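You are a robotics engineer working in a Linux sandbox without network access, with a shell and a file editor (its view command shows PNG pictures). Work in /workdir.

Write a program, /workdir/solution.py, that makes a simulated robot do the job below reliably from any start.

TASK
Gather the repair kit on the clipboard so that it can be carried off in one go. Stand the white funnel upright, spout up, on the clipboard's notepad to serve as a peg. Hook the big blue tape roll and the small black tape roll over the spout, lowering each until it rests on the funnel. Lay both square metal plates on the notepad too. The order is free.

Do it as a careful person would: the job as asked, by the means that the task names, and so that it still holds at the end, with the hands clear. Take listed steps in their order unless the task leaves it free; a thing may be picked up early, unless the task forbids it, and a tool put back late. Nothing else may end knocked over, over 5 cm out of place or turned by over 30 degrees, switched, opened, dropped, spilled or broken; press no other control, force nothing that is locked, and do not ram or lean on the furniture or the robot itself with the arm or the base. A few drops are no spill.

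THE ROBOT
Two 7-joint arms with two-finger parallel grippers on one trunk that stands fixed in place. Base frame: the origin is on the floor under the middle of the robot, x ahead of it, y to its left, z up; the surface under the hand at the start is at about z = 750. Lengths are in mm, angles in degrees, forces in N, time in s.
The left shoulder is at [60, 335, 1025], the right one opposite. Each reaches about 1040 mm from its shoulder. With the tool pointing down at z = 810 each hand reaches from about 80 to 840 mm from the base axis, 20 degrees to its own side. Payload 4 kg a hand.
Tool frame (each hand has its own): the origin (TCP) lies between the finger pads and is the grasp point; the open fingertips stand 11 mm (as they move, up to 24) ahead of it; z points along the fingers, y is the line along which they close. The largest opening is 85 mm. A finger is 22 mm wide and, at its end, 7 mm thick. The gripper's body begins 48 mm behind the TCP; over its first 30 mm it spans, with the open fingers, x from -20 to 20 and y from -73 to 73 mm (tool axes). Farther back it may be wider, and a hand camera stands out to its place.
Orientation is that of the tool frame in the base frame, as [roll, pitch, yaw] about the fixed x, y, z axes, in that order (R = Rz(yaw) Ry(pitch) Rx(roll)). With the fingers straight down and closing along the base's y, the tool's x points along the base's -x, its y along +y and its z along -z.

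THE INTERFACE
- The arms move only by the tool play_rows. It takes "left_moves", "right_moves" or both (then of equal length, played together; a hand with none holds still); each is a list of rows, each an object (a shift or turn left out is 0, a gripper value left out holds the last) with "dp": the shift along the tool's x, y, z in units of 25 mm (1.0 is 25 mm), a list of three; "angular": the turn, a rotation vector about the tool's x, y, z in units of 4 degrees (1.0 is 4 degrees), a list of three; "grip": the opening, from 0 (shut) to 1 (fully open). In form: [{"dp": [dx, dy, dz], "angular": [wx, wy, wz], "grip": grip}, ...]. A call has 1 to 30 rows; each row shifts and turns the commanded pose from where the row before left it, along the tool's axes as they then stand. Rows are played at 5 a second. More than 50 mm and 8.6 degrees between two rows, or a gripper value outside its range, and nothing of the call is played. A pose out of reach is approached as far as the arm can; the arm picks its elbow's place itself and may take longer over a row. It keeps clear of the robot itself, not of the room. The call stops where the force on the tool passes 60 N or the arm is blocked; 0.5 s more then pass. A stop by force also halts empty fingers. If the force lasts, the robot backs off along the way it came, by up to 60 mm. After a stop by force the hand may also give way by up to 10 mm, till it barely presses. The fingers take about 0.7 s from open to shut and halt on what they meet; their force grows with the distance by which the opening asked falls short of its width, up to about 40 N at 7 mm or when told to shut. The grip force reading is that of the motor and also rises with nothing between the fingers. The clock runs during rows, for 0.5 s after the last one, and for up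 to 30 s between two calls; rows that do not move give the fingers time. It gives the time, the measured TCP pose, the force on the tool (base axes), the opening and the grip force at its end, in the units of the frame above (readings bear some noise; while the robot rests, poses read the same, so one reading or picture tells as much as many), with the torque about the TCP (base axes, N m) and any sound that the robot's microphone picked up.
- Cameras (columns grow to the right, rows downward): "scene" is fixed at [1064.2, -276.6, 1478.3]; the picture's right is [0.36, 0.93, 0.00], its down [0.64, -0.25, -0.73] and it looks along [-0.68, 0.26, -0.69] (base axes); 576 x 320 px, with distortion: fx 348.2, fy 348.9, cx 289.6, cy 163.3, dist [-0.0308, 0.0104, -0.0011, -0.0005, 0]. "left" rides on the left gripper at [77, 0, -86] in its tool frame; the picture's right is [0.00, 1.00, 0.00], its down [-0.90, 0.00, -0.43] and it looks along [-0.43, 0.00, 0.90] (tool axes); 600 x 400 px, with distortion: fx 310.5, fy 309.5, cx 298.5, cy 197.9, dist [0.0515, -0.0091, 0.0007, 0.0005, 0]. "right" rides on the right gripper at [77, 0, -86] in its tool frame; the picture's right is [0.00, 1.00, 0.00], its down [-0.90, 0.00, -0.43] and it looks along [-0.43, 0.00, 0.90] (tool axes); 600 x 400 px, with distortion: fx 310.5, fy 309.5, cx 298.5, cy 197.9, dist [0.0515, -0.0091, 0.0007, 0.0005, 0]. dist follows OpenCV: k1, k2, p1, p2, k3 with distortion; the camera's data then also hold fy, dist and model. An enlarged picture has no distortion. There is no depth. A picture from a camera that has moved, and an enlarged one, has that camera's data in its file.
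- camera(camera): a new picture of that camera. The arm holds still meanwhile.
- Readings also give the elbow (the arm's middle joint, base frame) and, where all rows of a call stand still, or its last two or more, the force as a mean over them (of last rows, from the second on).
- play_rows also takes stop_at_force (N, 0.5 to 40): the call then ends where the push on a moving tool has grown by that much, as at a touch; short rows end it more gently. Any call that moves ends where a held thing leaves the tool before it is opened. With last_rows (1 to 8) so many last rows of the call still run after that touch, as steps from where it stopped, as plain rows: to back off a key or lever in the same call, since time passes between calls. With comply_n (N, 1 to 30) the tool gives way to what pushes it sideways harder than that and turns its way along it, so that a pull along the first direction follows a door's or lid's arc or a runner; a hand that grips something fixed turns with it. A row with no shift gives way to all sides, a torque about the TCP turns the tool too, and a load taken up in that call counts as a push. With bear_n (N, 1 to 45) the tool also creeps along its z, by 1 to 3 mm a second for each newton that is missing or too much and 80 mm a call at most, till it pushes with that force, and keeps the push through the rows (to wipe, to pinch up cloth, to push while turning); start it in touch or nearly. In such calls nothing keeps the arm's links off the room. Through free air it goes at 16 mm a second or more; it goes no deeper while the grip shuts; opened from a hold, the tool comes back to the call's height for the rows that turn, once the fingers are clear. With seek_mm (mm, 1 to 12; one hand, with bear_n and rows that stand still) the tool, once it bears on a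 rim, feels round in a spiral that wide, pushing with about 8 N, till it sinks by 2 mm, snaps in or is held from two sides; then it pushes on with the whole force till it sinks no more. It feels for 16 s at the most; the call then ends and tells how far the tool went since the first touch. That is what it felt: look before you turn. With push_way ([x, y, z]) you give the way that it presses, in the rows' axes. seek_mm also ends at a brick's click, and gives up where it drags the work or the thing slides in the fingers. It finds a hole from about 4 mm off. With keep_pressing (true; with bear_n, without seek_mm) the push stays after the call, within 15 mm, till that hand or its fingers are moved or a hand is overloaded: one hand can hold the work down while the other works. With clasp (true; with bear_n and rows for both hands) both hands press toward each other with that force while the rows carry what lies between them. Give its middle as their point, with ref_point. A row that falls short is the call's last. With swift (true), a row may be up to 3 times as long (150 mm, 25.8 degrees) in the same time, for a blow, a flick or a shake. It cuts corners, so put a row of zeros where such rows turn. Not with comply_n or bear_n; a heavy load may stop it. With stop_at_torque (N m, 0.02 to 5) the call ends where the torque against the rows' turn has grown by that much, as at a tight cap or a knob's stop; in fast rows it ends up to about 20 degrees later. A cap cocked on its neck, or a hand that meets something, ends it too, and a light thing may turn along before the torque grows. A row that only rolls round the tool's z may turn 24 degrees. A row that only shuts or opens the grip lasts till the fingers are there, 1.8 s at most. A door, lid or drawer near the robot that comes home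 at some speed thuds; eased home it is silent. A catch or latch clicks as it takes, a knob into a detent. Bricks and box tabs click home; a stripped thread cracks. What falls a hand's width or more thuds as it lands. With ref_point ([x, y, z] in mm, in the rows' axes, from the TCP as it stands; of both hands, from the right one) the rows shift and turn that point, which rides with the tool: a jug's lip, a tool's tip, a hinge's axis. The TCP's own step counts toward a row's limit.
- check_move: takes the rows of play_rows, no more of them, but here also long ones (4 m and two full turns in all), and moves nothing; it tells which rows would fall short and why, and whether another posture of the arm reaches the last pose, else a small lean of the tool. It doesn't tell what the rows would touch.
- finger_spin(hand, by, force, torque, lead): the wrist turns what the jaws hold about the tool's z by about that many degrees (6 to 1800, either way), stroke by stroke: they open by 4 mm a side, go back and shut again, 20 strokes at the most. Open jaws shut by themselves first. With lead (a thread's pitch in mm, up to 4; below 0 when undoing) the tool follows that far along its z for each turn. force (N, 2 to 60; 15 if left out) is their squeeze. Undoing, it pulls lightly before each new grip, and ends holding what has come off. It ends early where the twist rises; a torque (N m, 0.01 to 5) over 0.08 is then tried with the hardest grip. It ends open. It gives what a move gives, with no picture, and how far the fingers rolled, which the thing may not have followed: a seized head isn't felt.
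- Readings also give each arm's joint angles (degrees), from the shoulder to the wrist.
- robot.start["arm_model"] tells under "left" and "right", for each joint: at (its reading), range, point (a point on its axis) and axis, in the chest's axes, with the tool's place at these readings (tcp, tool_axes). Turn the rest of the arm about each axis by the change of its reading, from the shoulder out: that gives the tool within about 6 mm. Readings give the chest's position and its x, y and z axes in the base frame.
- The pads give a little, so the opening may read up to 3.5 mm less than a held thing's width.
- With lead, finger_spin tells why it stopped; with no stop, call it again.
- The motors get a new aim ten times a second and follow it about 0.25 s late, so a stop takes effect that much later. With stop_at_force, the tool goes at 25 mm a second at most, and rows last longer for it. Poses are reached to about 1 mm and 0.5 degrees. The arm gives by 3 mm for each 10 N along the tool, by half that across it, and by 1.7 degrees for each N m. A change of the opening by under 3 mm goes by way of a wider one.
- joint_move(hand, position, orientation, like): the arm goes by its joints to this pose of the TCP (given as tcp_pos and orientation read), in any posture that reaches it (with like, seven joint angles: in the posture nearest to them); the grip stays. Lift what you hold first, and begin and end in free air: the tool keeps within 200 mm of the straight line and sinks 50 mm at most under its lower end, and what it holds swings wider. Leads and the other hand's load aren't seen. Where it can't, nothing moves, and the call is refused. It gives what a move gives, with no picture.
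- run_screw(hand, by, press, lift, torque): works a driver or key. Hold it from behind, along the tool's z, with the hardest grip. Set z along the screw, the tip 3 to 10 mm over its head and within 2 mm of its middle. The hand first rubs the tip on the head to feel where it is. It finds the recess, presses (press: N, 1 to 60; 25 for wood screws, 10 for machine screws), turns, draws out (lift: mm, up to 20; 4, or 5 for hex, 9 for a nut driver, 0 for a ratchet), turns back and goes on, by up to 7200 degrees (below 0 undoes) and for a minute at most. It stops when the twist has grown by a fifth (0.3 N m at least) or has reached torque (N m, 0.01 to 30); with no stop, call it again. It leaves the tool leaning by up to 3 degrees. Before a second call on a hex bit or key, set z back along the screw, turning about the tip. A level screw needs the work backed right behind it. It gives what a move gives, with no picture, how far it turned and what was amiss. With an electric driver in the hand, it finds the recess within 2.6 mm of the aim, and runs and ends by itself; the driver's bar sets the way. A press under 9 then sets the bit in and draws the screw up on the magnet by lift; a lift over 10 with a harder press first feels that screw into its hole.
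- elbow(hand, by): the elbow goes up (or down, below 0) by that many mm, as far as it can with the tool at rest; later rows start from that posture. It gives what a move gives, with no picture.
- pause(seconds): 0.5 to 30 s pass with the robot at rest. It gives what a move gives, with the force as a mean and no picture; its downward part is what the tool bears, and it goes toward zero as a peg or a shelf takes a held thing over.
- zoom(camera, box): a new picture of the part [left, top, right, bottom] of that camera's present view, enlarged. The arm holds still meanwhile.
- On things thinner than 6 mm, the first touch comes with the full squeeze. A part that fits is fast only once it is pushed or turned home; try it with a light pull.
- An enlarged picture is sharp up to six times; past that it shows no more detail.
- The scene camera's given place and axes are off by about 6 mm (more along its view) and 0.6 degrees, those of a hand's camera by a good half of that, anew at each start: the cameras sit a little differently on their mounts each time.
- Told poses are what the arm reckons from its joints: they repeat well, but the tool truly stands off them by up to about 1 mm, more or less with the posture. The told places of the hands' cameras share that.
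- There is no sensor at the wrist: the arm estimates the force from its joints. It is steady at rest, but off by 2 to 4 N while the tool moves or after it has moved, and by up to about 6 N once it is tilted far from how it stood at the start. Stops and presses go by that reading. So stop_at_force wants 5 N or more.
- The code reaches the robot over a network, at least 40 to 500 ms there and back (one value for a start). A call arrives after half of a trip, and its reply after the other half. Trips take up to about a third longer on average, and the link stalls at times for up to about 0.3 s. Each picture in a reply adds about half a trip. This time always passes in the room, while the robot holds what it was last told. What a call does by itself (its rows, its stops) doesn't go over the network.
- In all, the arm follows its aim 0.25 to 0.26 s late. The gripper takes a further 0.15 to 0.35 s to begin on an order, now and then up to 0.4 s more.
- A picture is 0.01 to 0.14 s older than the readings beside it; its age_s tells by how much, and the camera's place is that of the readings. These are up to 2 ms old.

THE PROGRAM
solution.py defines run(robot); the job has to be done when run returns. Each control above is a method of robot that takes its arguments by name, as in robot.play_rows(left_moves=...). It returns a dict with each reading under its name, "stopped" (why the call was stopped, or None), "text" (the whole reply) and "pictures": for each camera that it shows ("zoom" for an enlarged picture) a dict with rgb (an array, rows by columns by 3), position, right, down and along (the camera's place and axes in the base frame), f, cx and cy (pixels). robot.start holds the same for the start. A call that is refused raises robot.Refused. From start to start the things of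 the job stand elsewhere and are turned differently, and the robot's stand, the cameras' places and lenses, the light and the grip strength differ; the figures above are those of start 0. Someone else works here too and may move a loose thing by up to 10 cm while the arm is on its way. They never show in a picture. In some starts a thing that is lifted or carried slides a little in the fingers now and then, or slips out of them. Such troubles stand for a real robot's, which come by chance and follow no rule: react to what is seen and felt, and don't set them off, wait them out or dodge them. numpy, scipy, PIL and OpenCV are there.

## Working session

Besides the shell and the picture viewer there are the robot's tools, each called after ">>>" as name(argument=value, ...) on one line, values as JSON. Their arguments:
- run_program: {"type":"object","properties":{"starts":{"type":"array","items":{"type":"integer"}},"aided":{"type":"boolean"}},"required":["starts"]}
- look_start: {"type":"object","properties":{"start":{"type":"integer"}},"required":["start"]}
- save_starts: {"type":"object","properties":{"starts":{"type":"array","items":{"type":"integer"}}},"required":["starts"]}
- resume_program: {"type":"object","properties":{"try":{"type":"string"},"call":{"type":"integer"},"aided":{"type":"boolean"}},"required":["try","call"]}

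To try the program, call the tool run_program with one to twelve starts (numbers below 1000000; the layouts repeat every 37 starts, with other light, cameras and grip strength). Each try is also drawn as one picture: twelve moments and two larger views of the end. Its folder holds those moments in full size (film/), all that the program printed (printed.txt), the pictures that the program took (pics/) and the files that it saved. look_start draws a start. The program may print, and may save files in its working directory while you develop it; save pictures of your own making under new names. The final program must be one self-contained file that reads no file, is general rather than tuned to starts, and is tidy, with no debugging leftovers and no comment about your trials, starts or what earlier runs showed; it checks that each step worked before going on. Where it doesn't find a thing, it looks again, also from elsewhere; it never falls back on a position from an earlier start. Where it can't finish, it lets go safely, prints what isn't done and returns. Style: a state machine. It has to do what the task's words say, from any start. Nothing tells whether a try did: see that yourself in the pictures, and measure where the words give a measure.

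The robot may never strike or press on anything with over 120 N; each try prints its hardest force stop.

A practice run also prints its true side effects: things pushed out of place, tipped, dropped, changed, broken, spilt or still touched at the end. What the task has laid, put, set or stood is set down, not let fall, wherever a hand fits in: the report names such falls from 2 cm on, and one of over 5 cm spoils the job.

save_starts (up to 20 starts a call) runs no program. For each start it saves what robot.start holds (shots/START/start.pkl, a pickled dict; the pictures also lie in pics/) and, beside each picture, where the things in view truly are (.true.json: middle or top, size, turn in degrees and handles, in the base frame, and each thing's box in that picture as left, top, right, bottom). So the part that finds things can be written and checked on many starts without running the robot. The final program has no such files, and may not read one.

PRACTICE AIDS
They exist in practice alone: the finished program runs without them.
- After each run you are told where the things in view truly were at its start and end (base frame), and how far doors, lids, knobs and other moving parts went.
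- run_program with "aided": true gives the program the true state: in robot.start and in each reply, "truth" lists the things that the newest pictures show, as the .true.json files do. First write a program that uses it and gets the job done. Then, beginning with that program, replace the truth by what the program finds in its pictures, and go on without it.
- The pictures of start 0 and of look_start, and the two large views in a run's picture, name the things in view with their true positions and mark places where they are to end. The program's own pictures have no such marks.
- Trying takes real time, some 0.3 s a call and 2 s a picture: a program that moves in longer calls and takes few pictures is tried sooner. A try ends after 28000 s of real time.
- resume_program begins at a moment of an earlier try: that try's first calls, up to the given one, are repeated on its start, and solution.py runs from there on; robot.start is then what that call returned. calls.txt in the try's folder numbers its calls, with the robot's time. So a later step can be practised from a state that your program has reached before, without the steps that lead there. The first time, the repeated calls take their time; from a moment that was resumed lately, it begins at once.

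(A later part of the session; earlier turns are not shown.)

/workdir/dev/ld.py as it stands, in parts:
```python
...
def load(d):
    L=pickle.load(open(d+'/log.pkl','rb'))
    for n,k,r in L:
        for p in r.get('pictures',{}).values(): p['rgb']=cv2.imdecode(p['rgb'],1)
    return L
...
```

>>> run_program(starts=[1000,1003,1006,1009,1012,1015,1018,1021,1024,1027])

```text
start 1000: the program ran to its end; ended at 294 s after 146 calls; force stops 0; side effects: none; picture: runs/018_start1000/film.png
truly, at the start (base frame, mm): funnel middle [691.0, -136.0, 812.0], turned -123.0 degrees; notepad middle [438.0, -260.0, 760.0], turned 94.0 degrees; masking tape middle [427.0, 10.0, 762.0], turned 150.0 degrees; insulating tape middle [623.0, 81.0, 759.0], turned -109.0 degrees; adapter plate middle [345.0, 150.0, 757.0], turned 98.0 degrees; adapter plate middle [440.0, 270.0, 757.0], turned -88.0 degrees; spray bottle trigger middle [787.0, 250.0, 975.0], turned to -0.0 degrees (shut 0.0, open 20.0); spray bottle middle [750.0, 250.0, 885.0], turned -180.0 degrees; lid middle [830.0, 150.0, 958.0], turned 90.0 degrees; hex key middle [690.0, 70.0, 752.0], turned 100.0 degrees; lid middle [850.0, 50.0, 958.0], turned 90.0 degrees; clipboard middle [447.0, -275.0, 756.0], turned 92.0 degrees; chocolate mix bottle middle [830.0, 150.0, 856.0], turned 90.0 degrees; clipboard clip middle [451.0, -394.0, 769.0], turned to -0.4 degrees (shut 0.0, open 45.0); vanilla mix bottle middle [850.0, 50.0, 856.0], turned 90.0 degrees; black air line middle [367.0, 341.0, 659.0]
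truly, at the end (base frame, mm): funnel middle [435.0, -305.0, 828.0], turned -130.0 degrees; notepad middle [438.0, -260.0, 760.0], turned 94.0 degrees; masking tape middle [442.0, -297.0, 812.0], turned 152.0 degrees; insulating tape middle [442.0, -296.0, 837.0], turned -109.0 degrees; adapter plate middle [382.0, -168.0, 773.0], turned 93.0 degrees; adapter plate middle [479.0, -164.0, 773.0], turned -88.0 degrees; grey data lead middle [521.0, -755.0, 752.0]; clipboard clip middle [451.0, -394.0, 769.0], turned to -0.4 degrees (shut 0.0, open 45.0)
truly, parts that move: spray bottle trigger turns from 0 (shut) to 20 (open) degrees: -0 at the start, -0 to -0 on the way, -0 at the end; clipboard clip turns from 0 (shut) to 45 (open) degrees: -0.4 at the start, -0.4 to -0.4 on the way, -0.4 at the end; dial turns from 0 (shut) to 355 (open) degrees: 0 at the start, 0 to 0 on the way, 0 at the end
The repair kit is gathered on the clipboard.

start 1003: the program ran to its end; ended at 294 s after 144 calls; force stops 0; side effects: none; picture: runs/018_start1003/film.png
truly, at the start (base frame, mm): funnel middle [694.0, -69.0, 812.0], turned -12.0 degrees; notepad middle [438.0, -260.0, 760.0], turned 94.0 degrees; masking tape middle [557.0, 117.0, 762.0], turned 158.0 degrees; insulating tape middle [570.0, 0.0, 759.0], turned 90.0 degrees; adapter plate middle [360.0, 92.0, 757.0], turned 134.0 degrees; adapter plate middle [470.0, 197.0, 757.0], turned -162.0 degrees; clipboard middle [447.0, -275.0, 756.0], turned 92.0 degrees; clipboard clip middle [451.0, -395.0, 769.0], turned to -0.4 degrees (shut 0.0, open 45.0); lid middle [780.0, -280.0, 829.0], turned 90.0 degrees; black air line middle [406.0, 305.0, 753.0]; spray bottle trigger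 middle [787.0, 250.0, 975.0], turned to -0.0 degrees (shut 0.0, open 20.0); sprinkle jar middle [780.0, -280.0, 791.0], turned 90.0 degrees; spray bottle middle [750.0, 250.0, 885.0], turned 180.0 degrees; lid middle [830.0, 150.0, 958.0], turned 90.0 degrees
truly, at the end (base frame, mm): funnel middle [450.0, -300.0, 828.0], turned -19.0 degrees; notepad middle [438.0, -260.0, 760.0], turned 93.0 degrees; masking tape middle [441.0, -297.0, 811.0], turned 161.0 degrees; insulating tape middle [441.0, -297.0, 837.0], turned 94.0 degrees; adapter plate middle [485.0, -165.0, 773.0], turned -177.0 degrees; adapter plate middle [384.0, -171.0, 773.0], turned -176.0 degrees; grey data lead middle [521.0, -755.0, 752.0]; clipboard clip middle [451.0, -395.0, 769.0], turned to -0.4 degrees (shut 0.0, open 45.0); black air line middle [406.0, 305.0, 753.0]
truly, parts that move: clipboard clip turns from 0 (shut) to 45 (open) degrees: -0.4 at the start, -0.4 to -0.4 on the way, -0.4 at the end; spray bottle trigger turns from 0 (shut) to 20 (open) degrees: -0 at the start, -0 to -0 on the way, -0 at the end; dial turns from 0 (shut) to 355 (open) degrees: 0 at the start, 0 to 0 on the way, 0 at the end
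The repair kit is gathered on the clipboard.

start 1006: the program ran to its end; ended at 358 s after 183 calls; force stops 0; side effects: none; picture: runs/018_start1006/film.png
truly, at the start (base frame, mm): funnel middle [640.0, -160.0, 812.0], turned -91.0 degrees; notepad middle [438.0, -260.0, 760.0], turned 94.0 degrees; masking tape middle [426.0, 3.0, 762.0], turned 31.0 degrees; insulating tape middle [620.0, -12.0, 759.0], turned -173.0 degrees; adapter plate middle [345.0, 150.0, 757.0], turned 98.0 degrees; adapter plate middle [463.0, 180.0, 757.0], turned -154.0 degrees; clipboard clip middle [451.0, -394.0, 769.0], turned to -0.4 degrees (shut 0.0, open 45.0); clipboard middle [447.0, -275.0, 756.0], turned 92.0 degrees; lid middle [780.0, -280.0, 829.0], turned 90.0 degrees; spray bottle trigger middle [787.0, 250.0, 975.0], turned to -0.0 degrees (shut 0.0, open 20.0); sprinkle jar middle [780.0, -280.0, 791.0], turned 90.0 degrees; black air line middle [405.0, 302.0, 753.0]; lid middle [830.0, 150.0, 958.0], turned 90.0 degrees; spray bottle middle [750.0, 250.0, 885.0], turned -180.0 degrees; lid middle [850.0, 50.0, 958.0], turned 90.0 degrees; hex key middle [690.0, 70.0, 752.0], turned 100.0 degrees
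truly, at the end (base frame, mm): funnel middle [441.0, -312.0, 828.0], turned -96.0 degrees; notepad middle [438.0, -260.0, 760.0], turned 94.0 degrees; masking tape middle [439.0, -300.0, 812.0], turned 31.0 degrees; insulating tape middle [443.0, -302.0, 837.0], turned -175.0 degrees; adapter plate middle [383.0, -169.0, 773.0], turned 93.0 degrees; adapter plate middle [480.0, -166.0, 773.0], turned -177.0 degrees; grey data lead middle [521.0, -755.0, 752.0]; clipboard clip middle [451.0, -394.0, 769.0], turned to -0.4 degrees (shut 0.0, open 45.0); black air line middle [405.0, 302.0, 753.0]
truly, parts that move: clipboard clip turns from 0 (shut) to 45 (open) degrees: -0.4 at the start, -0.6 to -0.4 on the way, -0.4 at the end; spray bottle trigger turns from 0 (shut) to 20 (open) degrees: -0 at the start, -0 to -0 on the way, -0 at the end; dial turns from 0 (shut) to 355 (open) degrees: 0 at the start, 0 to 0 on the way, 0 at the end
carry: stopped in row 8 (left hand): the held thing left the tool; the commanded pose is now the measured one
verify: the black tape roll is not where it was expected
The repair kit is gathered on the clipboard.

start 1009: the program ran to its end; ended at 420 s after 174 calls; force stops 0; side effects: none; picture: runs/018_start1009/film.png
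truly, at the start (base frame, mm): funnel middle [651.0, -111.0, 812.0], turned -6.0 degrees; notepad middle [388.0, -260.0, 760.0], turned 94.0 degrees; masking tape middle [380.0, -20.0, 762.0], turned 90.0 degrees; insulating tape middle [550.0, 84.0, 759.0], turned 161.0 degrees; adapter plate middle [332.0, 112.0, 757.0], turned 175.0 degrees; adapter plate middle [435.0, 267.0, 757.0], turned 153.0 degrees; lid middle [780.0, 150.0, 958.0], turned 90.0 degrees; spray bottle middle [700.0, 250.0, 885.0], turned 180.0 degrees; lid middle [730.0, -280.0, 829.0], turned 90.0 degrees; lid middle [800.0, 50.0, 958.0], turned 90.0 degrees; clipboard middle [397.0, -275.0, 756.0], turned 92.0 degrees; chocolate mix bottle middle [780.0, 150.0, 856.0], turned 90.0 degrees; hex key middle [640.0, 70.0, 752.0], turned 100.0 degrees; black air line middle [357.0, 304.0, 753.0]; clipboard clip middle [401.0, -395.0, 769.0], turned to -0.4 degrees (shut 0.0, open 45.0); sprinkle jar middle [730.0, -280.0, 791.0], turned 90.0 degrees
truly, at the end (base frame, mm): funnel middle [400.0, -304.0, 828.0], turned -16.0 degrees; notepad middle [388.0, -260.0, 760.0], turned 94.0 degrees; masking tape middle [390.0, -301.0, 813.0], turned 90.0 degrees; insulating tape middle [390.0, -300.0, 837.0], turned 161.0 degrees; adapter plate middle [434.0, -165.0, 773.0], turned -176.0 degrees; adapter plate middle [335.0, -170.0, 773.0], turned -177.0 degrees; grey data lead middle [471.0, -755.0, 752.0]; clipboard clip middle [401.0, -395.0, 769.0], turned to -0.4 degrees (shut 0.0, open 45.0); black air line middle [357.0, 304.0, 753.0]
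truly, parts that move: clipboard clip turns from 0 (shut) to 45 (open) degrees: -0.4 at the start, -0.4 to -0.4 on the way, -0.4 at the end; spray bottle trigger turns from 0 (shut) to 20 (open) degrees: -0 at the start, -0 to -0 on the way, -0 at the end; dial turns from 0 (shut) to 355 (open) degrees: 0 at the start, 0 to 0 on the way, 0 at the end; kitchen scale tare button slides from 0 (shut) to 2 (open) mm: -0 at the start, -0 to -0 on the way, -0 at the end
approach: the funnel is not where it was expected
The repair kit is gathered on the clipboard.

start 1012: the program ran to its end; ended at 315 s after 146 calls; force stops 0; side effects: none; picture: runs/018_start1012/film.png
truly, at the start (base frame, mm): funnel middle [650.0, -211.0, 812.0], turned -84.0 degrees; notepad middle [438.0, -260.0, 760.0], turned 94.0 degrees; masking tape middle [430.0, -20.0, 762.0], turned 90.0 degrees; insulating tape middle [710.0, -53.0, 759.0], turned -102.0 degrees; adapter plate middle [528.0, 131.0, 757.0], turned -150.0 degrees; adapter plate middle [492.0, 256.0, 757.0], turned 50.0 degrees; clipboard middle [447.0, -275.0, 756.0], turned 92.0 degrees; clipboard clip middle [451.0, -394.0, 769.0], turned to -0.4 degrees (shut 0.0, open 45.0); black air line middle [405.0, 302.0, 753.0]; hex key middle [690.0, 70.0, 752.0], turned 100.0 degrees; spray bottle trigger middle [787.0, 250.0, 975.0], turned to -0.0 degrees (shut 0.0, open 20.0); spray bottle middle [750.0, 250.0, 885.0], turned -180.0 degrees; lid middle [830.0, 150.0, 958.0], turned 90.0 degrees; lid middle [850.0, 50.0, 958.0], turned 90.0 degrees; lid middle [780.0, -280.0, 829.0], turned 90.0 degrees; chocolate mix bottle middle [830.0, 150.0, 856.0], turned 90.0 degrees
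truly, at the end (base frame, mm): funnel middle [439.0, -309.0, 828.0], turned -91.0 degrees; notepad middle [438.0, -260.0, 760.0], turned 94.0 degrees; masking tape middle [439.0, -299.0, 811.0], turned 93.0 degrees; insulating tape middle [439.0, -299.0, 837.0], turned -101.0 degrees; adapter plate middle [480.0, -166.0, 773.0], turned -177.0 degrees; adapter plate middle [385.0, -174.0, 773.0], turned 94.0 degrees; grey data lead middle [521.0, -755.0, 752.0]; clipboard clip middle [451.0, -394.0, 769.0], turned to -0.4 degrees (shut 0.0, open 45.0); black air line middle [405.0, 302.0, 753.0]
truly, parts that move: clipboard clip turns from 0 (shut) to 45 (open) degrees: -0.4 at the start, -0.6 to -0.4 on the way, -0.4 at the end; spray bottle trigger turns from 0 (shut) to 20 (open) degrees: -0 at the start, -0 to -0 on the way, -0 at the end; dial turns from 0 (shut) to 355 (open) degrees: 0 at the start, 0 to 0 on the way, 0 at the end
The repair kit is gathered on the clipboard.

start 1015: the program ran to its end; ended at 276 s after 145 calls; force stops 0; side effects: none; picture: runs/018_start1015/film.png
truly, at the start (base frame, mm): funnel middle [701.0, -299.0, 812.0], turned -177.0 degrees; notepad middle [488.0, -310.0, 760.0], turned 94.0 degrees; masking tape middle [460.0, -7.0, 762.0], turned 86.0 degrees; insulating tape middle [753.0, -71.0, 759.0], turned 8.0 degrees; adapter plate middle [606.0, 89.0, 757.0], turned 71.0 degrees; adapter plate middle [486.0, 206.0, 757.0], turned 50.0 degrees; clipboard clip middle [501.0, -444.0, 769.0], turned to -0.4 degrees (shut 0.0, open 45.0); clipboard middle [497.0, -325.0, 756.0], turned 92.0 degrees; black air line middle [455.0, 252.0, 753.0]; spray bottle trigger middle [837.0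, 200.0, 975.0], turned to -0.0 degrees (shut 0.0, open 20.0); lid middle [830.0, -330.0, 829.0], turned 90.0 degrees; spray bottle middle [800.0, 200.0, 885.0], turned -180.0 degrees; hex key middle [740.0, 20.0, 752.0], turned 100.0 degrees; sprinkle jar middle [830.0, -330.0, 791.0], turned 90.0 degrees; lid middle [880.0, 100.0, 958.0], turned 90.0 degrees
truly, at the end (base frame, mm): funnel middle [475.0, -345.0, 828.0], turned 176.0 degrees; notepad middle [488.0, -310.0, 760.0], turned 94.0 degrees; masking tape middle [486.0, -346.0, 811.0], turned 86.0 degrees; insulating tape middle [486.0, -345.0, 837.0], turned 6.0 degrees; adapter plate middle [536.0, -215.0, 773.0], turned 4.0 degrees; adapter plate middle [433.0, -222.0, 773.0], turned 94.0 degrees; clipboard clip middle [501.0, -444.0, 769.0], turned to -0.4 degrees (shut 0.0, open 45.0); grey data lead middle [571.0, -805.0, 752.0]
truly, parts that move: clipboard clip turns from 0 (shut) to 45 (open) degrees: -0.4 at the start, -0.6 to -0.4 on the way, -0.4 at the end; spray bottle trigger turns from 0 (shut) to 20 (open) degrees: -0 at the start, -0 to -0 on the way, -0 at the end; dial turns from 0 (shut) to 355 (open) degrees: 0 at the start, 0 to 0 on the way, 0 at the end; kitchen scale tare button slides from 0 (shut) to 2 (open) mm: -0 at the start, -0 to -0 on the way, -0 at the end
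The repair kit is gathered on the clipboard.

start 1018: the program ran to its end; ended at 298 s after 145 calls; force stops 0; side effects: none; picture: runs/018_start1018/film.png
truly, at the start (base frame, mm): funnel middle [735.0, -160.0, 812.0], turned -90.0 degrees; notepad middle [438.0, -260.0, 760.0], turned 94.0 degrees; masking tape middle [457.0, -27.0, 762.0], turned 5.0 degrees; insulating tape middle [618.0, -20.0, 759.0], turned 103.0 degrees; adapter plate middle [371.0, 114.0, 757.0], turned 74.0 degrees; adapter plate middle [518.0, 216.0, 757.0], turned 8.0 degrees; clipboard middle [447.0, -275.0, 756.0], turned 92.0 degrees; clipboard clip middle [451.0, -394.0, 769.0], turned to -0.4 degrees (shut 0.0, open 45.0); lid middle [780.0, -280.0, 829.0], turned 90.0 degrees; spray bottle trigger middle [787.0, 250.0, 975.0], turned to -0.0 degrees (shut 0.0, open 20.0); lid middle [830.0, 150.0, 958.0], turned 90.0 degrees; black air line middle [405.0, 302.0, 753.0]; sprinkle jar middle [780.0, -280.0, 791.0], turned 90.0 degrees; spray bottle middle [750.0, 250.0, 885.0], turned -180.0 degrees; lid middle [850.0, 50.0, 958.0], turned 90.0 degrees; hex key middle [690.0, 70.0, 752.0], turned 100.0 degrees
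truly, at the end (base frame, mm): funnel middle [443.0, -306.0, 828.0], turned -97.0 degrees; notepad middle [438.0, -260.0, 760.0], turned 94.0 degrees; masking tape middle [444.0, -295.0, 813.0], turned 7.0 degrees; insulating tape middle [444.0, -295.0, 837.0], turned 103.0 degrees; adapter plate middle [480.0, -165.0, 773.0], turned 3.0 degrees; adapter plate middle [386.0, -171.0, 773.0], turned 4.0 degrees; grey data lead middle [521.0, -755.0, 752.0]; clipboard clip middle [451.0, -394.0, 769.0], turned to -0.4 degrees (shut 0.0, open 45.0); black air line middle [405.0, 302.0, 753.0]
truly, parts that move: clipboard clip turns from 0 (shut) to 45 (open) degrees: -0.4 at the start, -0.4 to -0.4 on the way, -0.4 at the end; spray bottle trigger turns from 0 (shut) to 20 (open) degrees: -0 at the start, -0 to -0 on the way, -0 at the end; dial turns from 0 (shut) to 355 (open) degrees: 0 at the start, 0 to 0 on the way, 0 at the end
The repair kit is gathered on the clipboard.

start 1021: the program ran to its end; ended at 372 s after 174 calls; force stops 0; side effects: none; picture: runs/018_start1021/film.png
truly, at the start (base frame, mm): funnel middle [615.0, -220.0, 812.0], turned 90.0 degrees; notepad middle [388.0, -310.0, 760.0], turned 94.0 degrees; masking tape middle [380.0, -70.0, 762.0], turned 90.0 degrees; insulating tape middle [537.0, -98.0, 759.0], turned -179.0 degrees; adapter plate middle [498.0, 72.0, 757.0], turned -126.0 degrees; adapter plate middle [280.0, 64.0, 757.0], turned 169.0 degrees; spray bottle trigger middle [737.0, 200.0, 975.0], turned to -0.0 degrees (shut 0.0, open 20.0); lid middle [780.0, 100.0, 958.0], turned 90.0 degrees; lid middle [800.0, 0.0, 958.0], turned 90.0 degrees; clipboard clip middle [401.0,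 -444.0, 769.0], turned to -0.4 degrees (shut 0.0, open 45.0); clipboard middle [397.0, -325.0, 756.0], turned 92.0 degrees; spray bottle middle [700.0, 200.0, 885.0], turned -180.0 degrees; chocolate mix bottle middle [780.0, 100.0, 856.0], turned 90.0 degrees; hex key middle [640.0, 20.0, 752.0], turned 100.0 degrees; vanilla mix bottle middle [800.0, 0.0, 856.0], turned 90.0 degrees; lid middle [730.0, -330.0, 829.0], turned 90.0 degrees
truly, at the end (base frame, mm): funnel middle [397.0, -336.0, 828.0], turned 77.0 degrees; notepad middle [388.0, -310.0, 760.0], turned 94.0 degrees; masking tape middle [394.0, -346.0, 813.0], turned 92.0 degrees; insulating tape middle [395.0, -346.0, 837.0], turned -179.0 degrees; adapter plate middle [332.0, -221.0, 773.0], turned -176.0 degrees; adapter plate middle [435.0, -215.0, 773.0], turned -177.0 degrees; clipboard clip middle [401.0, -444.0, 769.0], turned to -0.4 degrees (shut 0.0, open 45.0); grey data lead middle [471.0, -805.0, 752.0]
truly, parts that move: spray bottle trigger turns from 0 (shut) to 20 (open) degrees: -0 at the start, -0 to -0 on the way, -0 at the end; clipboard clip turns from 0 (shut) to 45 (open) degrees: -0.4 at the start, -0.6 to -0.4 on the way, -0.4 at the end; dial turns from 0 (shut) to 355 (open) degrees: 0 at the start, 0 to 0 on the way, 0 at the end
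approach: the plate is not where it was expected
The repair kit is gathered on the clipboard.

start 1024: the program ran to its end; ended at 271 s after 146 calls; force stops 0; side effects: none; picture: runs/018_start1024/film.png
truly, at the start (base frame, mm): funnel middle [669.0, -269.0, 812.0], turned -102.0 degrees; notepad middle [438.0, -260.0, 760.0], turned 94.0 degrees; masking tape middle [393.0, -26.0, 762.0], turned -179.0 degrees; insulating tape middle [590.0, 20.0, 759.0], turned -121.0 degrees; adapter plate middle [401.0, 107.0, 757.0], turned 108.0 degrees; adapter plate middle [423.0, 243.0, 757.0], turned -173.0 degrees; clipboard middle [447.0, -275.0, 756.0], turned 92.0 degrees; lid middle [830.0, 150.0, 958.0], turned 90.0 degrees; spray bottle trigger middle [787.0, 250.0, 975.0], turned to -0.0 degrees (shut 0.0, open 20.0); clipboard clip middle [451.0, -394.0, 769.0], turned to -0.4 degrees (shut 0.0, open 45.0); lid middle [850.0, 50.0, 958.0], turned 90.0 degrees; hex key middle [690.0, 70.0, 752.0], turned 100.0 degrees; spray bottle middle [750.0, 250.0, 885.0], turned -180.0 degrees; lid middle [780.0, -280.0, 829.0], turned 90.0 degrees; chocolate mix bottle middle [830.0, 150.0, 856.0], turned 90.0 degrees; vanilla mix bottle middle [850.0, 50.0, 856.0], turned 90.0 degrees
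truly, at the end (base frame, mm): funnel middle [436.0, -308.0, 828.0], turned -110.0 degrees; notepad middle [438.0, -260.0, 760.0], turned 94.0 degrees; masking tape middle [439.0, -298.0, 812.0], turned -176.0 degrees; insulating tape middle [441.0, -299.0, 837.0], turned -116.0 degrees; adapter plate middle [484.0, -165.0, 773.0], turned -176.0 degrees; adapter plate middle [384.0, -171.0, 773.0], turned -177.0 degrees; grey data lead middle [521.0, -755.0, 752.0]; clipboard clip middle [451.0, -394.0, 769.0], turned to -0.4 degrees (shut 0.0, open 45.0); black air line middle [405.0, 302.0, 753.0]
truly, parts that move: spray bottle trigger turns from 0 (shut) to 20 (open) degrees: -0 at the start, -0 to -0 on the way, -0 at the end; clipboard clip turns from 0 (shut) to 45 (open) degrees: -0.4 at the start, -0.6 to -0.4 on the way, -0.4 at the end; dial turns from 0 (shut) to 355 (open) degrees: 0 at the start, 0 to 0 on the way, 0 at the end; kitchen scale tare button slides from 0 (shut) to 2 (open) mm: -0 at the start, -0 to -0 on the way, -0 at the end
The repair kit is gathered on the clipboard.

start 1027: the program ran to its end; ended at 313 s after 168 calls; force stops 0; side effects: none; picture: runs/018_start1027/film.png
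truly, at the start (base frame, mm): funnel middle [770.0, -167.0, 812.0], turned -93.0 degrees; notepad middle [488.0, -260.0, 760.0], turned 94.0 degrees; masking tape middle [596.0, 97.0, 762.0], turned 33.0 degrees; insulating tape middle [714.0, -47.0, 759.0], turned 3.0 degrees; adapter plate middle [438.0, 127.0, 757.0], turned -61.0 degrees; adapter plate middle [518.0, 118.0, 776.0], turned -74.0 degrees; clipboard middle [497.0, -275.0, 756.0], turned 92.0 degrees; clipboard clip middle [501.0, -395.0, 769.0], turned to -0.4 degrees (shut 0.0, open 45.0); black air line middle [455.0, 301.0, 753.0]; lid middle [830.0, -280.0, 829.0], turned 90.0 degrees; sprinkle jar middle [830.0, -280.0, 791.0], turned 90.0 degrees
truly, at the end (base frame, mm): funnel middle [488.0, -305.0, 828.0], turned -100.0 degrees; notepad middle [488.0, -260.0, 760.0], turned 93.0 degrees; masking tape middle [490.0, -296.0, 813.0], turned 36.0 degrees; insulating tape middle [490.0, -295.0, 837.0], turned 2.0 degrees; adapter plate middle [533.0, -163.0, 773.0], turned -86.0 degrees; adapter plate middle [433.0, -173.0, 773.0], turned -86.0 degrees; grey data lead middle [571.0, -755.0, 752.0]; clipboard clip middle [501.0, -394.0, 769.0], turned to -0.4 degrees (shut 0.0, open 45.0); black air line middle [455.0, 301.0, 753.0]
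truly, parts that move: clipboard clip turns from 0 (shut) to 45 (open) degrees: -0.4 at the start, -0.6 to -0.4 on the way, -0.4 at the end; dial turns from 0 (shut) to 355 (open) degrees: 0 at the start, 0 to 0 on the way, 0 at the end
approach: the black tape roll is not where it was expected
The repair kit is gathered on the clipboard.
```

```bash
cd /workdir && ls runs/018_start1006 runs/018_start1006/film runs/018_start1006/pics | head -150; sed -n 1,200p runs/018_start1006/calls.txt | cut -c1-140 | awk 'NR>95 && NR<170'
```

```text
runs/018_start1006:
calls.txt
film
film.png
pics
printed.txt
solution.py

runs/018_start1006/film:
00_0s.png
01_21s.png
02_51s.png
03_74s.png
04_93s.png
05_122s.png
06_145s.png
07_173s.png
08_207s.png
09_266s.png
10_315s.png
11_358s.png

runs/018_start1006/pics:
000_left.json
000_left.png
000_right.json
000_right.png
000_scene.json
000_scene.png
005_left.json
005_left.png
006_right.json
006_right.png
010_left.json
010_left.png
011_right.json
011_right.png
015_left.json
015_left.png
016_right.json
016_right.png
020_left.json
020_left.png
021_right.json
021_right.png
025_left.json
025_left.png
026_right.json
026_right.png
031_left.json
031_left.png
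033_left.json
033_left.png
040_left.json
040_left.png
050_left.json
050_left.png
051_right.json
051_right.png
055_left.json
055_left.png
056_right.json
056_right.png
060_left.json
060_left.png
061_right.json
061_right.png
065_left.json
065_left.png
066_right.json
066_right.png
070_left.json
070_left.png
071_right.json
071_right.png
076_right.json
076_right.png
078_right.json
078_right.png
085_right.json
085_right.png
087_right.json
087_right.png
094_right.json
094_right.png
098_left.json
098_left.png
100_left.json
100_left.png
107_left.json
107_left.png
110_left.json
110_left.png
116_left.json
116_left.png
120_right.json
120_right.png
122_right.json
122_right.png
129_right.json
129_right.png
131_right.json
131_right.png
139_right.json
139_right.png
143_left.json
143_left.png
145_left.json
145_left.png
152_left.json
152_left.png
154_left.json
154_left.png
156_left.json
156_left.png
165_left.json
165_left.png
169_right.json
169_right.png
171_right.json
171_right.png
178_right.json
178_right.png
180_right.json
180_right.png
182_right.json
182_right.png
191_right.json
191_right.png
196_left.json
196_left.png
197_right.json
197_right.png
200_left.json
200_left.png
201_right.json
201_right.png
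204_left.json
204_left.png
205_right.json
205_right.png
209_left.json
209_left.png
210_right.json
210_right.png
213_left.json
213_left.png
214_right.json
214_right.png
96 191.7 s play_rows
97 191.8 s camera
98 193.2 s play_rows
99 193.2 s camera
100 195.1 s play_rows
101 196.0 s play_rows
102 199.8 s play_rows
103 201.1 s play_rows
104 202.5 s play_rows
105 202.5 s camera
106 206.2 s play_rows
107 206.2 s camera
108 207.2 s play_rows
109 210.4 s play_rows
110 211.6 s play_rows
111 213.7 s play_rows
112 214.9 s play_rows
113 216.4 s play_rows
114 216.5 s camera
115 222.2 s play_rows
116 227.9 s play_rows
117 228.0 s camera
118 229.4 s play_rows
119 229.4 s camera
120 231.1 s play_rows
121 232.0 s play_rows
122 234.2 s play_rows
123 235.5 s play_rows
124 236.9 s play_rows
125 236.9 s camera
126 242.0 s play_rows
127 242.0 s camera
128 243.0 s play_rows
129 243.1 s camera
130 244.1 s play_rows
131 250.7 s play_rows
132 253.2 s play_rows
133 254.7 s play_rows
134 256.2 s play_rows
135 258.0 s play_rows
136 259.4 s play_rows
137 259.4 s camera
138 265.8 s play_rows
139 271.3 s play_rows
140 271.3 s camera
141 272.7 s play_rows
142 272.8 s camera
143 274.5 s play_rows
144 275.5 s play_rows
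145 277.6 s play_rows
146 279.5 s play_rows
147 280.9 s play_rows
148 280.9 s camera
149 285.8 s play_rows
150 285.8 s camera
151 286.9 s play_rows
152 286.9 s camera
153 287.9 s play_rows
154 294.5 s play_rows
155 295.2 s play_rows
156 296.6 s play_rows
157 298.2 s play_rows
158 299.7 s play_rows
159 300.9 s play_rows
160 300.9 s camera
161 307.8 s play_rows
162 308.9 s play_rows
163 315.2 s play_rows
164 315.3 s camera
165 315.4 s camera
166 318.3 s play_rows
167 321.2 s play_rows
168 321.2 s camera
169 321.3 s camera
```

View /workdir/runs/018_start1006/film.png

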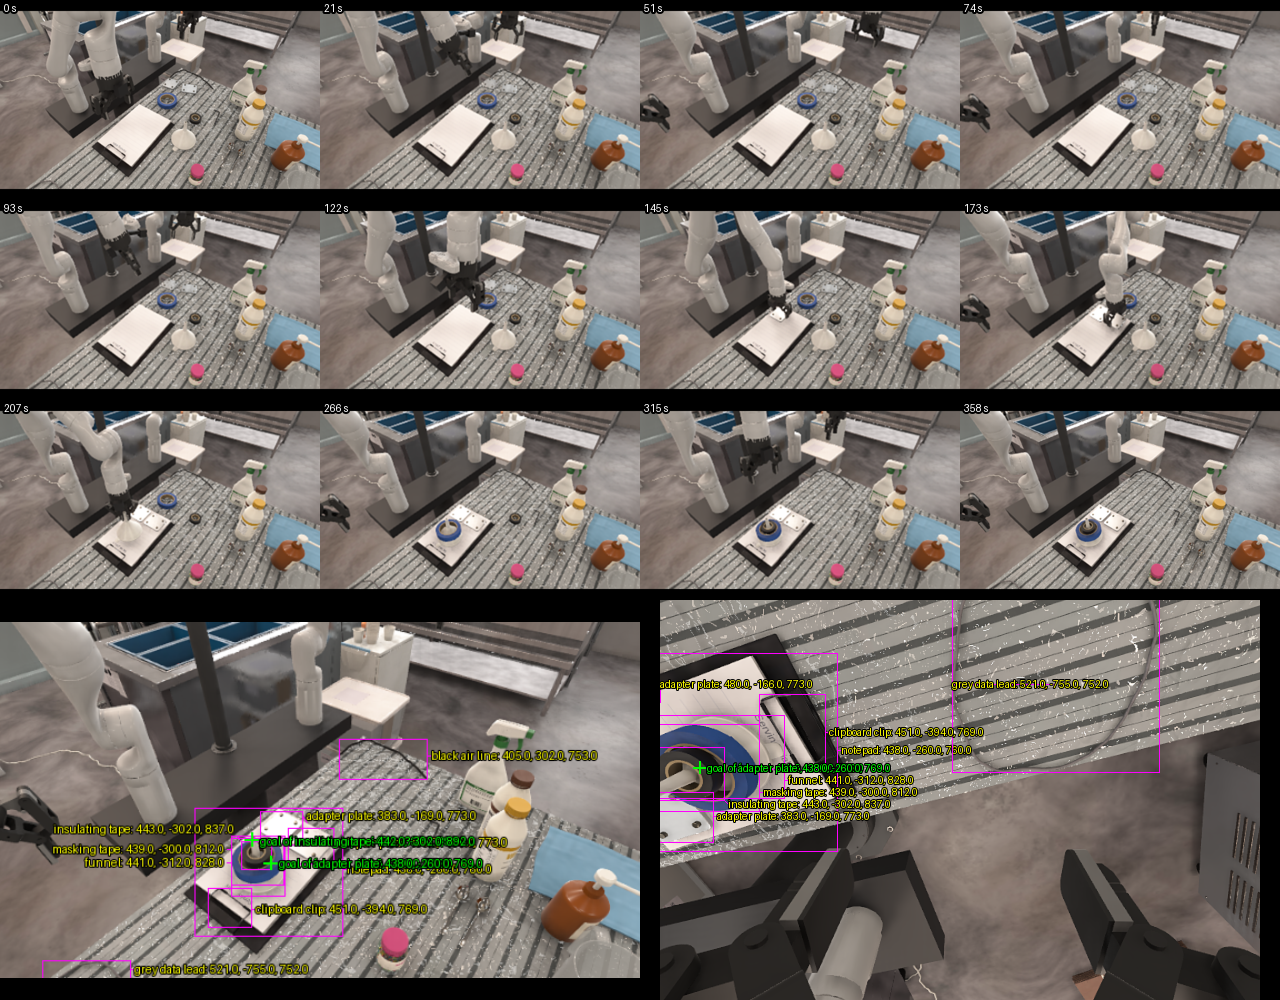

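```bash
cd /workdir && cat runs/018_start1006/pics/214_right.json; cat > dev/ends.py <<'E'
import sys,glob,json,cv2,numpy as np
ends={1000:(442,-296),1003:(441,-297),1006:(442,-302),1009:(390,-300),1012:(439,-299),1015:(486,-345),1018:(444,-295),1021:(395,-346),1024:(441,-299),1027:(490,-295)}
tiles=[]
for s,(x,y) in ends.items():
    d=glob.glob(f'runs/018_start{s}')[0]
    best=None
    for j in sorted(glob.glob(d+'/pics/*.json'))[-10:]:
        c=json.load(open(j)); g=lambda *k:next(np.array(c[n],float) for n in k if n in c)
        v=np.array([x-4,y+55,800])-g('position'); z=v@g('along')
        u=np.array([v@g('right')/z*g('f','fx')+g('cx'),v@g('down')/z*g('f','fx')+g('cy')])
        e=np.hypot(*(u-[300,130]))
        if z>0 and (best is None or e<best[0]): best=e,j,u
    im=cv2.imread(best[1][:-4]+'png'); t=cv2.resize(cv2.getRectSubPix(im,(260,260),tuple(map(float,best[2]))),(340,340),interpolation=cv2.INTER_CUBIC)
    cv2.putText(t,str(s),(5,20),0,.7,(0,255,255),2); tiles.append(t)
cv2.imwrite('/tmp/ends18.png',np.vstack([np.hstack(tiles[:5]),np.hstack(tiles[5:])]))
E
python3 dev/ends.py; for s in 1009 1021 1027; do echo $s; ls runs/018_start$s/pics/*.png | xargs -n1 basename | sed 's/.png//;s/_left/L/;s/_right/R/' | tr '\n' ' '; echo; done
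```

```text
{"position": [603.7, -346.7, 1178.2], "right": [-0.9656, -0.2598, -0.0049], "down": [-0.2462, 0.9087, 0.3371], "along": [-0.0832, 0.3268, -0.9414], "f": 310.5, "cx": 298.5, "cy": 197.9, "fy": 309.5, "dist": [0.0515, -0.0091, 0.0007, 0.0005, 0], "model": "radial", "age_s": 0.097}1009
000L 000R 000_scene 003L 004R 008L 009R 013L 014R 018L 019R 023L 024R 030R 032R 040R 043R 050R 054L 057L 065L 069L 077L 081R 084R 088L 089R 092L 094R 097L 098R 102L 103R 107L 108R 113R 116R 123R 125R 133R 137L 139L 145L 148L 150L 159L 163R 165R 171R 174R 176R 185R 188L 189R 193L 194R 197L 198R 201L 202R 206L 207R 
1021
000L 000R 000_scene 003L 004R 008L 009R 013L 014R 018L 019R 023L 024R 032R 034R 041R 044R 051R 056L 058L 063L 064R 068L 069R 073L 074R 078L 079R 083L 084R 089L 092L 099L 101L 108L 112R 114R 121R 123R 131R 135L 137L 144L 146L 148L 157L 161R 163R 170R 172R 174R 183R 186L 187R 191L 192R 195L 196R 199L 200R 204L 205R 
1027
000L 000R 000_scene 003L 004R 008L 009R 013L 014R 018L 019R 023L 024R 029L 031L 038L 041L 048L 053R 055R 062R 065R 072R 075R 077R 084R 087R 095R 098R 100R 107R 109R 112R 121R 124R 126R 130L 131R 134L 135R 139L 140R 143L 144R 148L 149R 153R 155R 162R 164R 166R 175R 179L 180R 183L 184R 187L 188R 192L 193R 196L 197R 
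```

View /tmp/ends18.png

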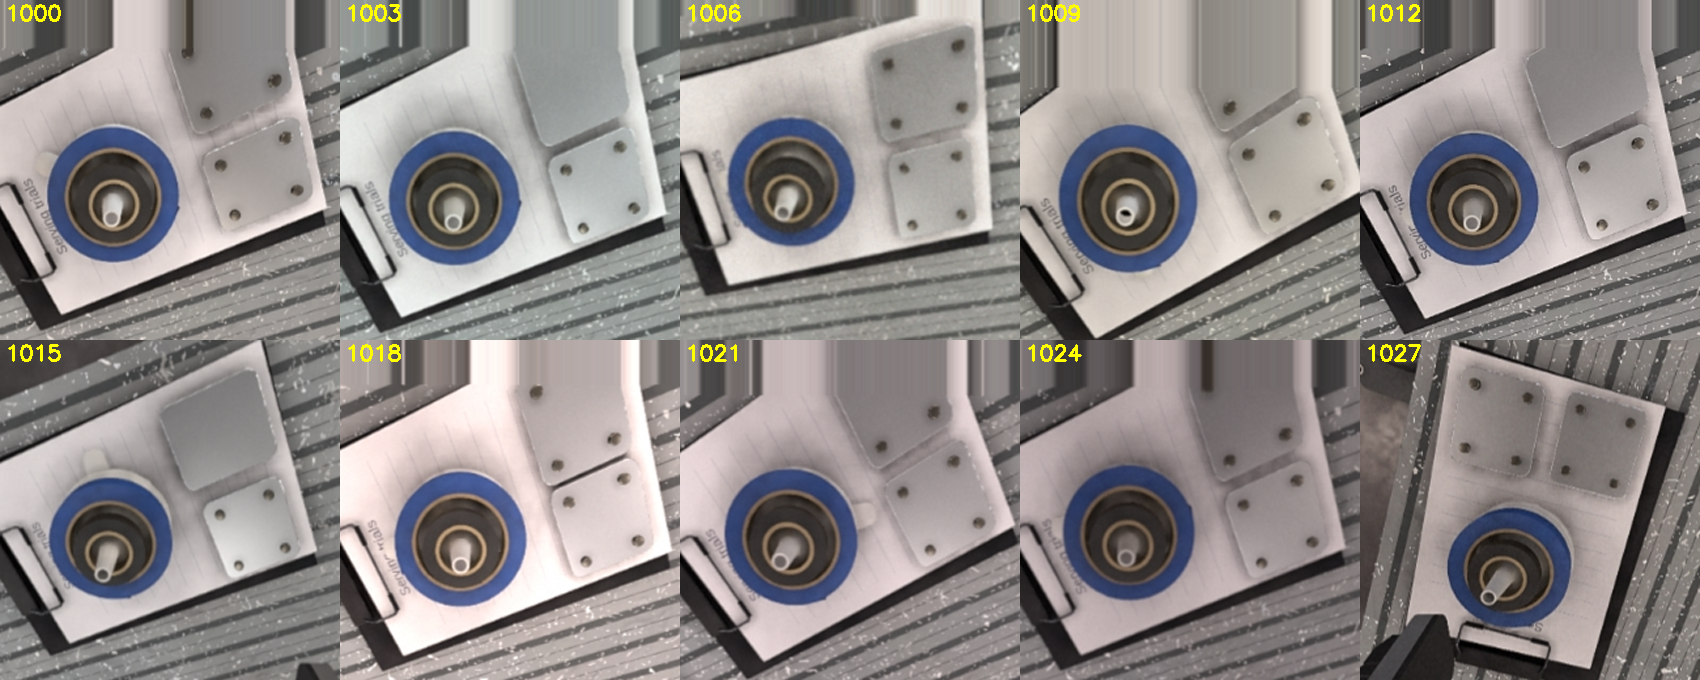

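```bash
cd /workdir && cat > dev/sb.py <<'E'
import json,cv2,numpy as np
rows=[(1009,['019_right','084_right','103_right'],(651-10,-110,750)),(1021,['003_left','058_left','063_left'],(280,64,758)),(1027,['009_right','126_right','135_right'],(714,-47,769)),(1006,['040_left','050_left','191_right'],None)]
out=[]
for s,names,p in rows:
    t=[]
    for n in names:
        f=f'runs/018_start{s}/pics/{n}'; im=cv2.imread(f+'.png'); c=json.load(open(f+'.json'))
        if p:
            v=np.array(p)-c['position']; z=v@c['along']
            cv2.drawMarker(im,(int(v@c['right']/z*c['f']+c['cx']),int(v@c['down']/z*c['f']+c['cy'])),(0,0,255),0,24,2)
        cv2.putText(im,f'{s} {n}',(5,20),0,.7,(0,255,255),2); t.append(cv2.resize(im,(480,320),interpolation=cv2.INTER_AREA))
    out.append(np.hstack(t))
cv2.imwrite('/tmp/sb18.png',np.vstack(out))
E
python3 dev/sb.py
```

```text
(no output)
```

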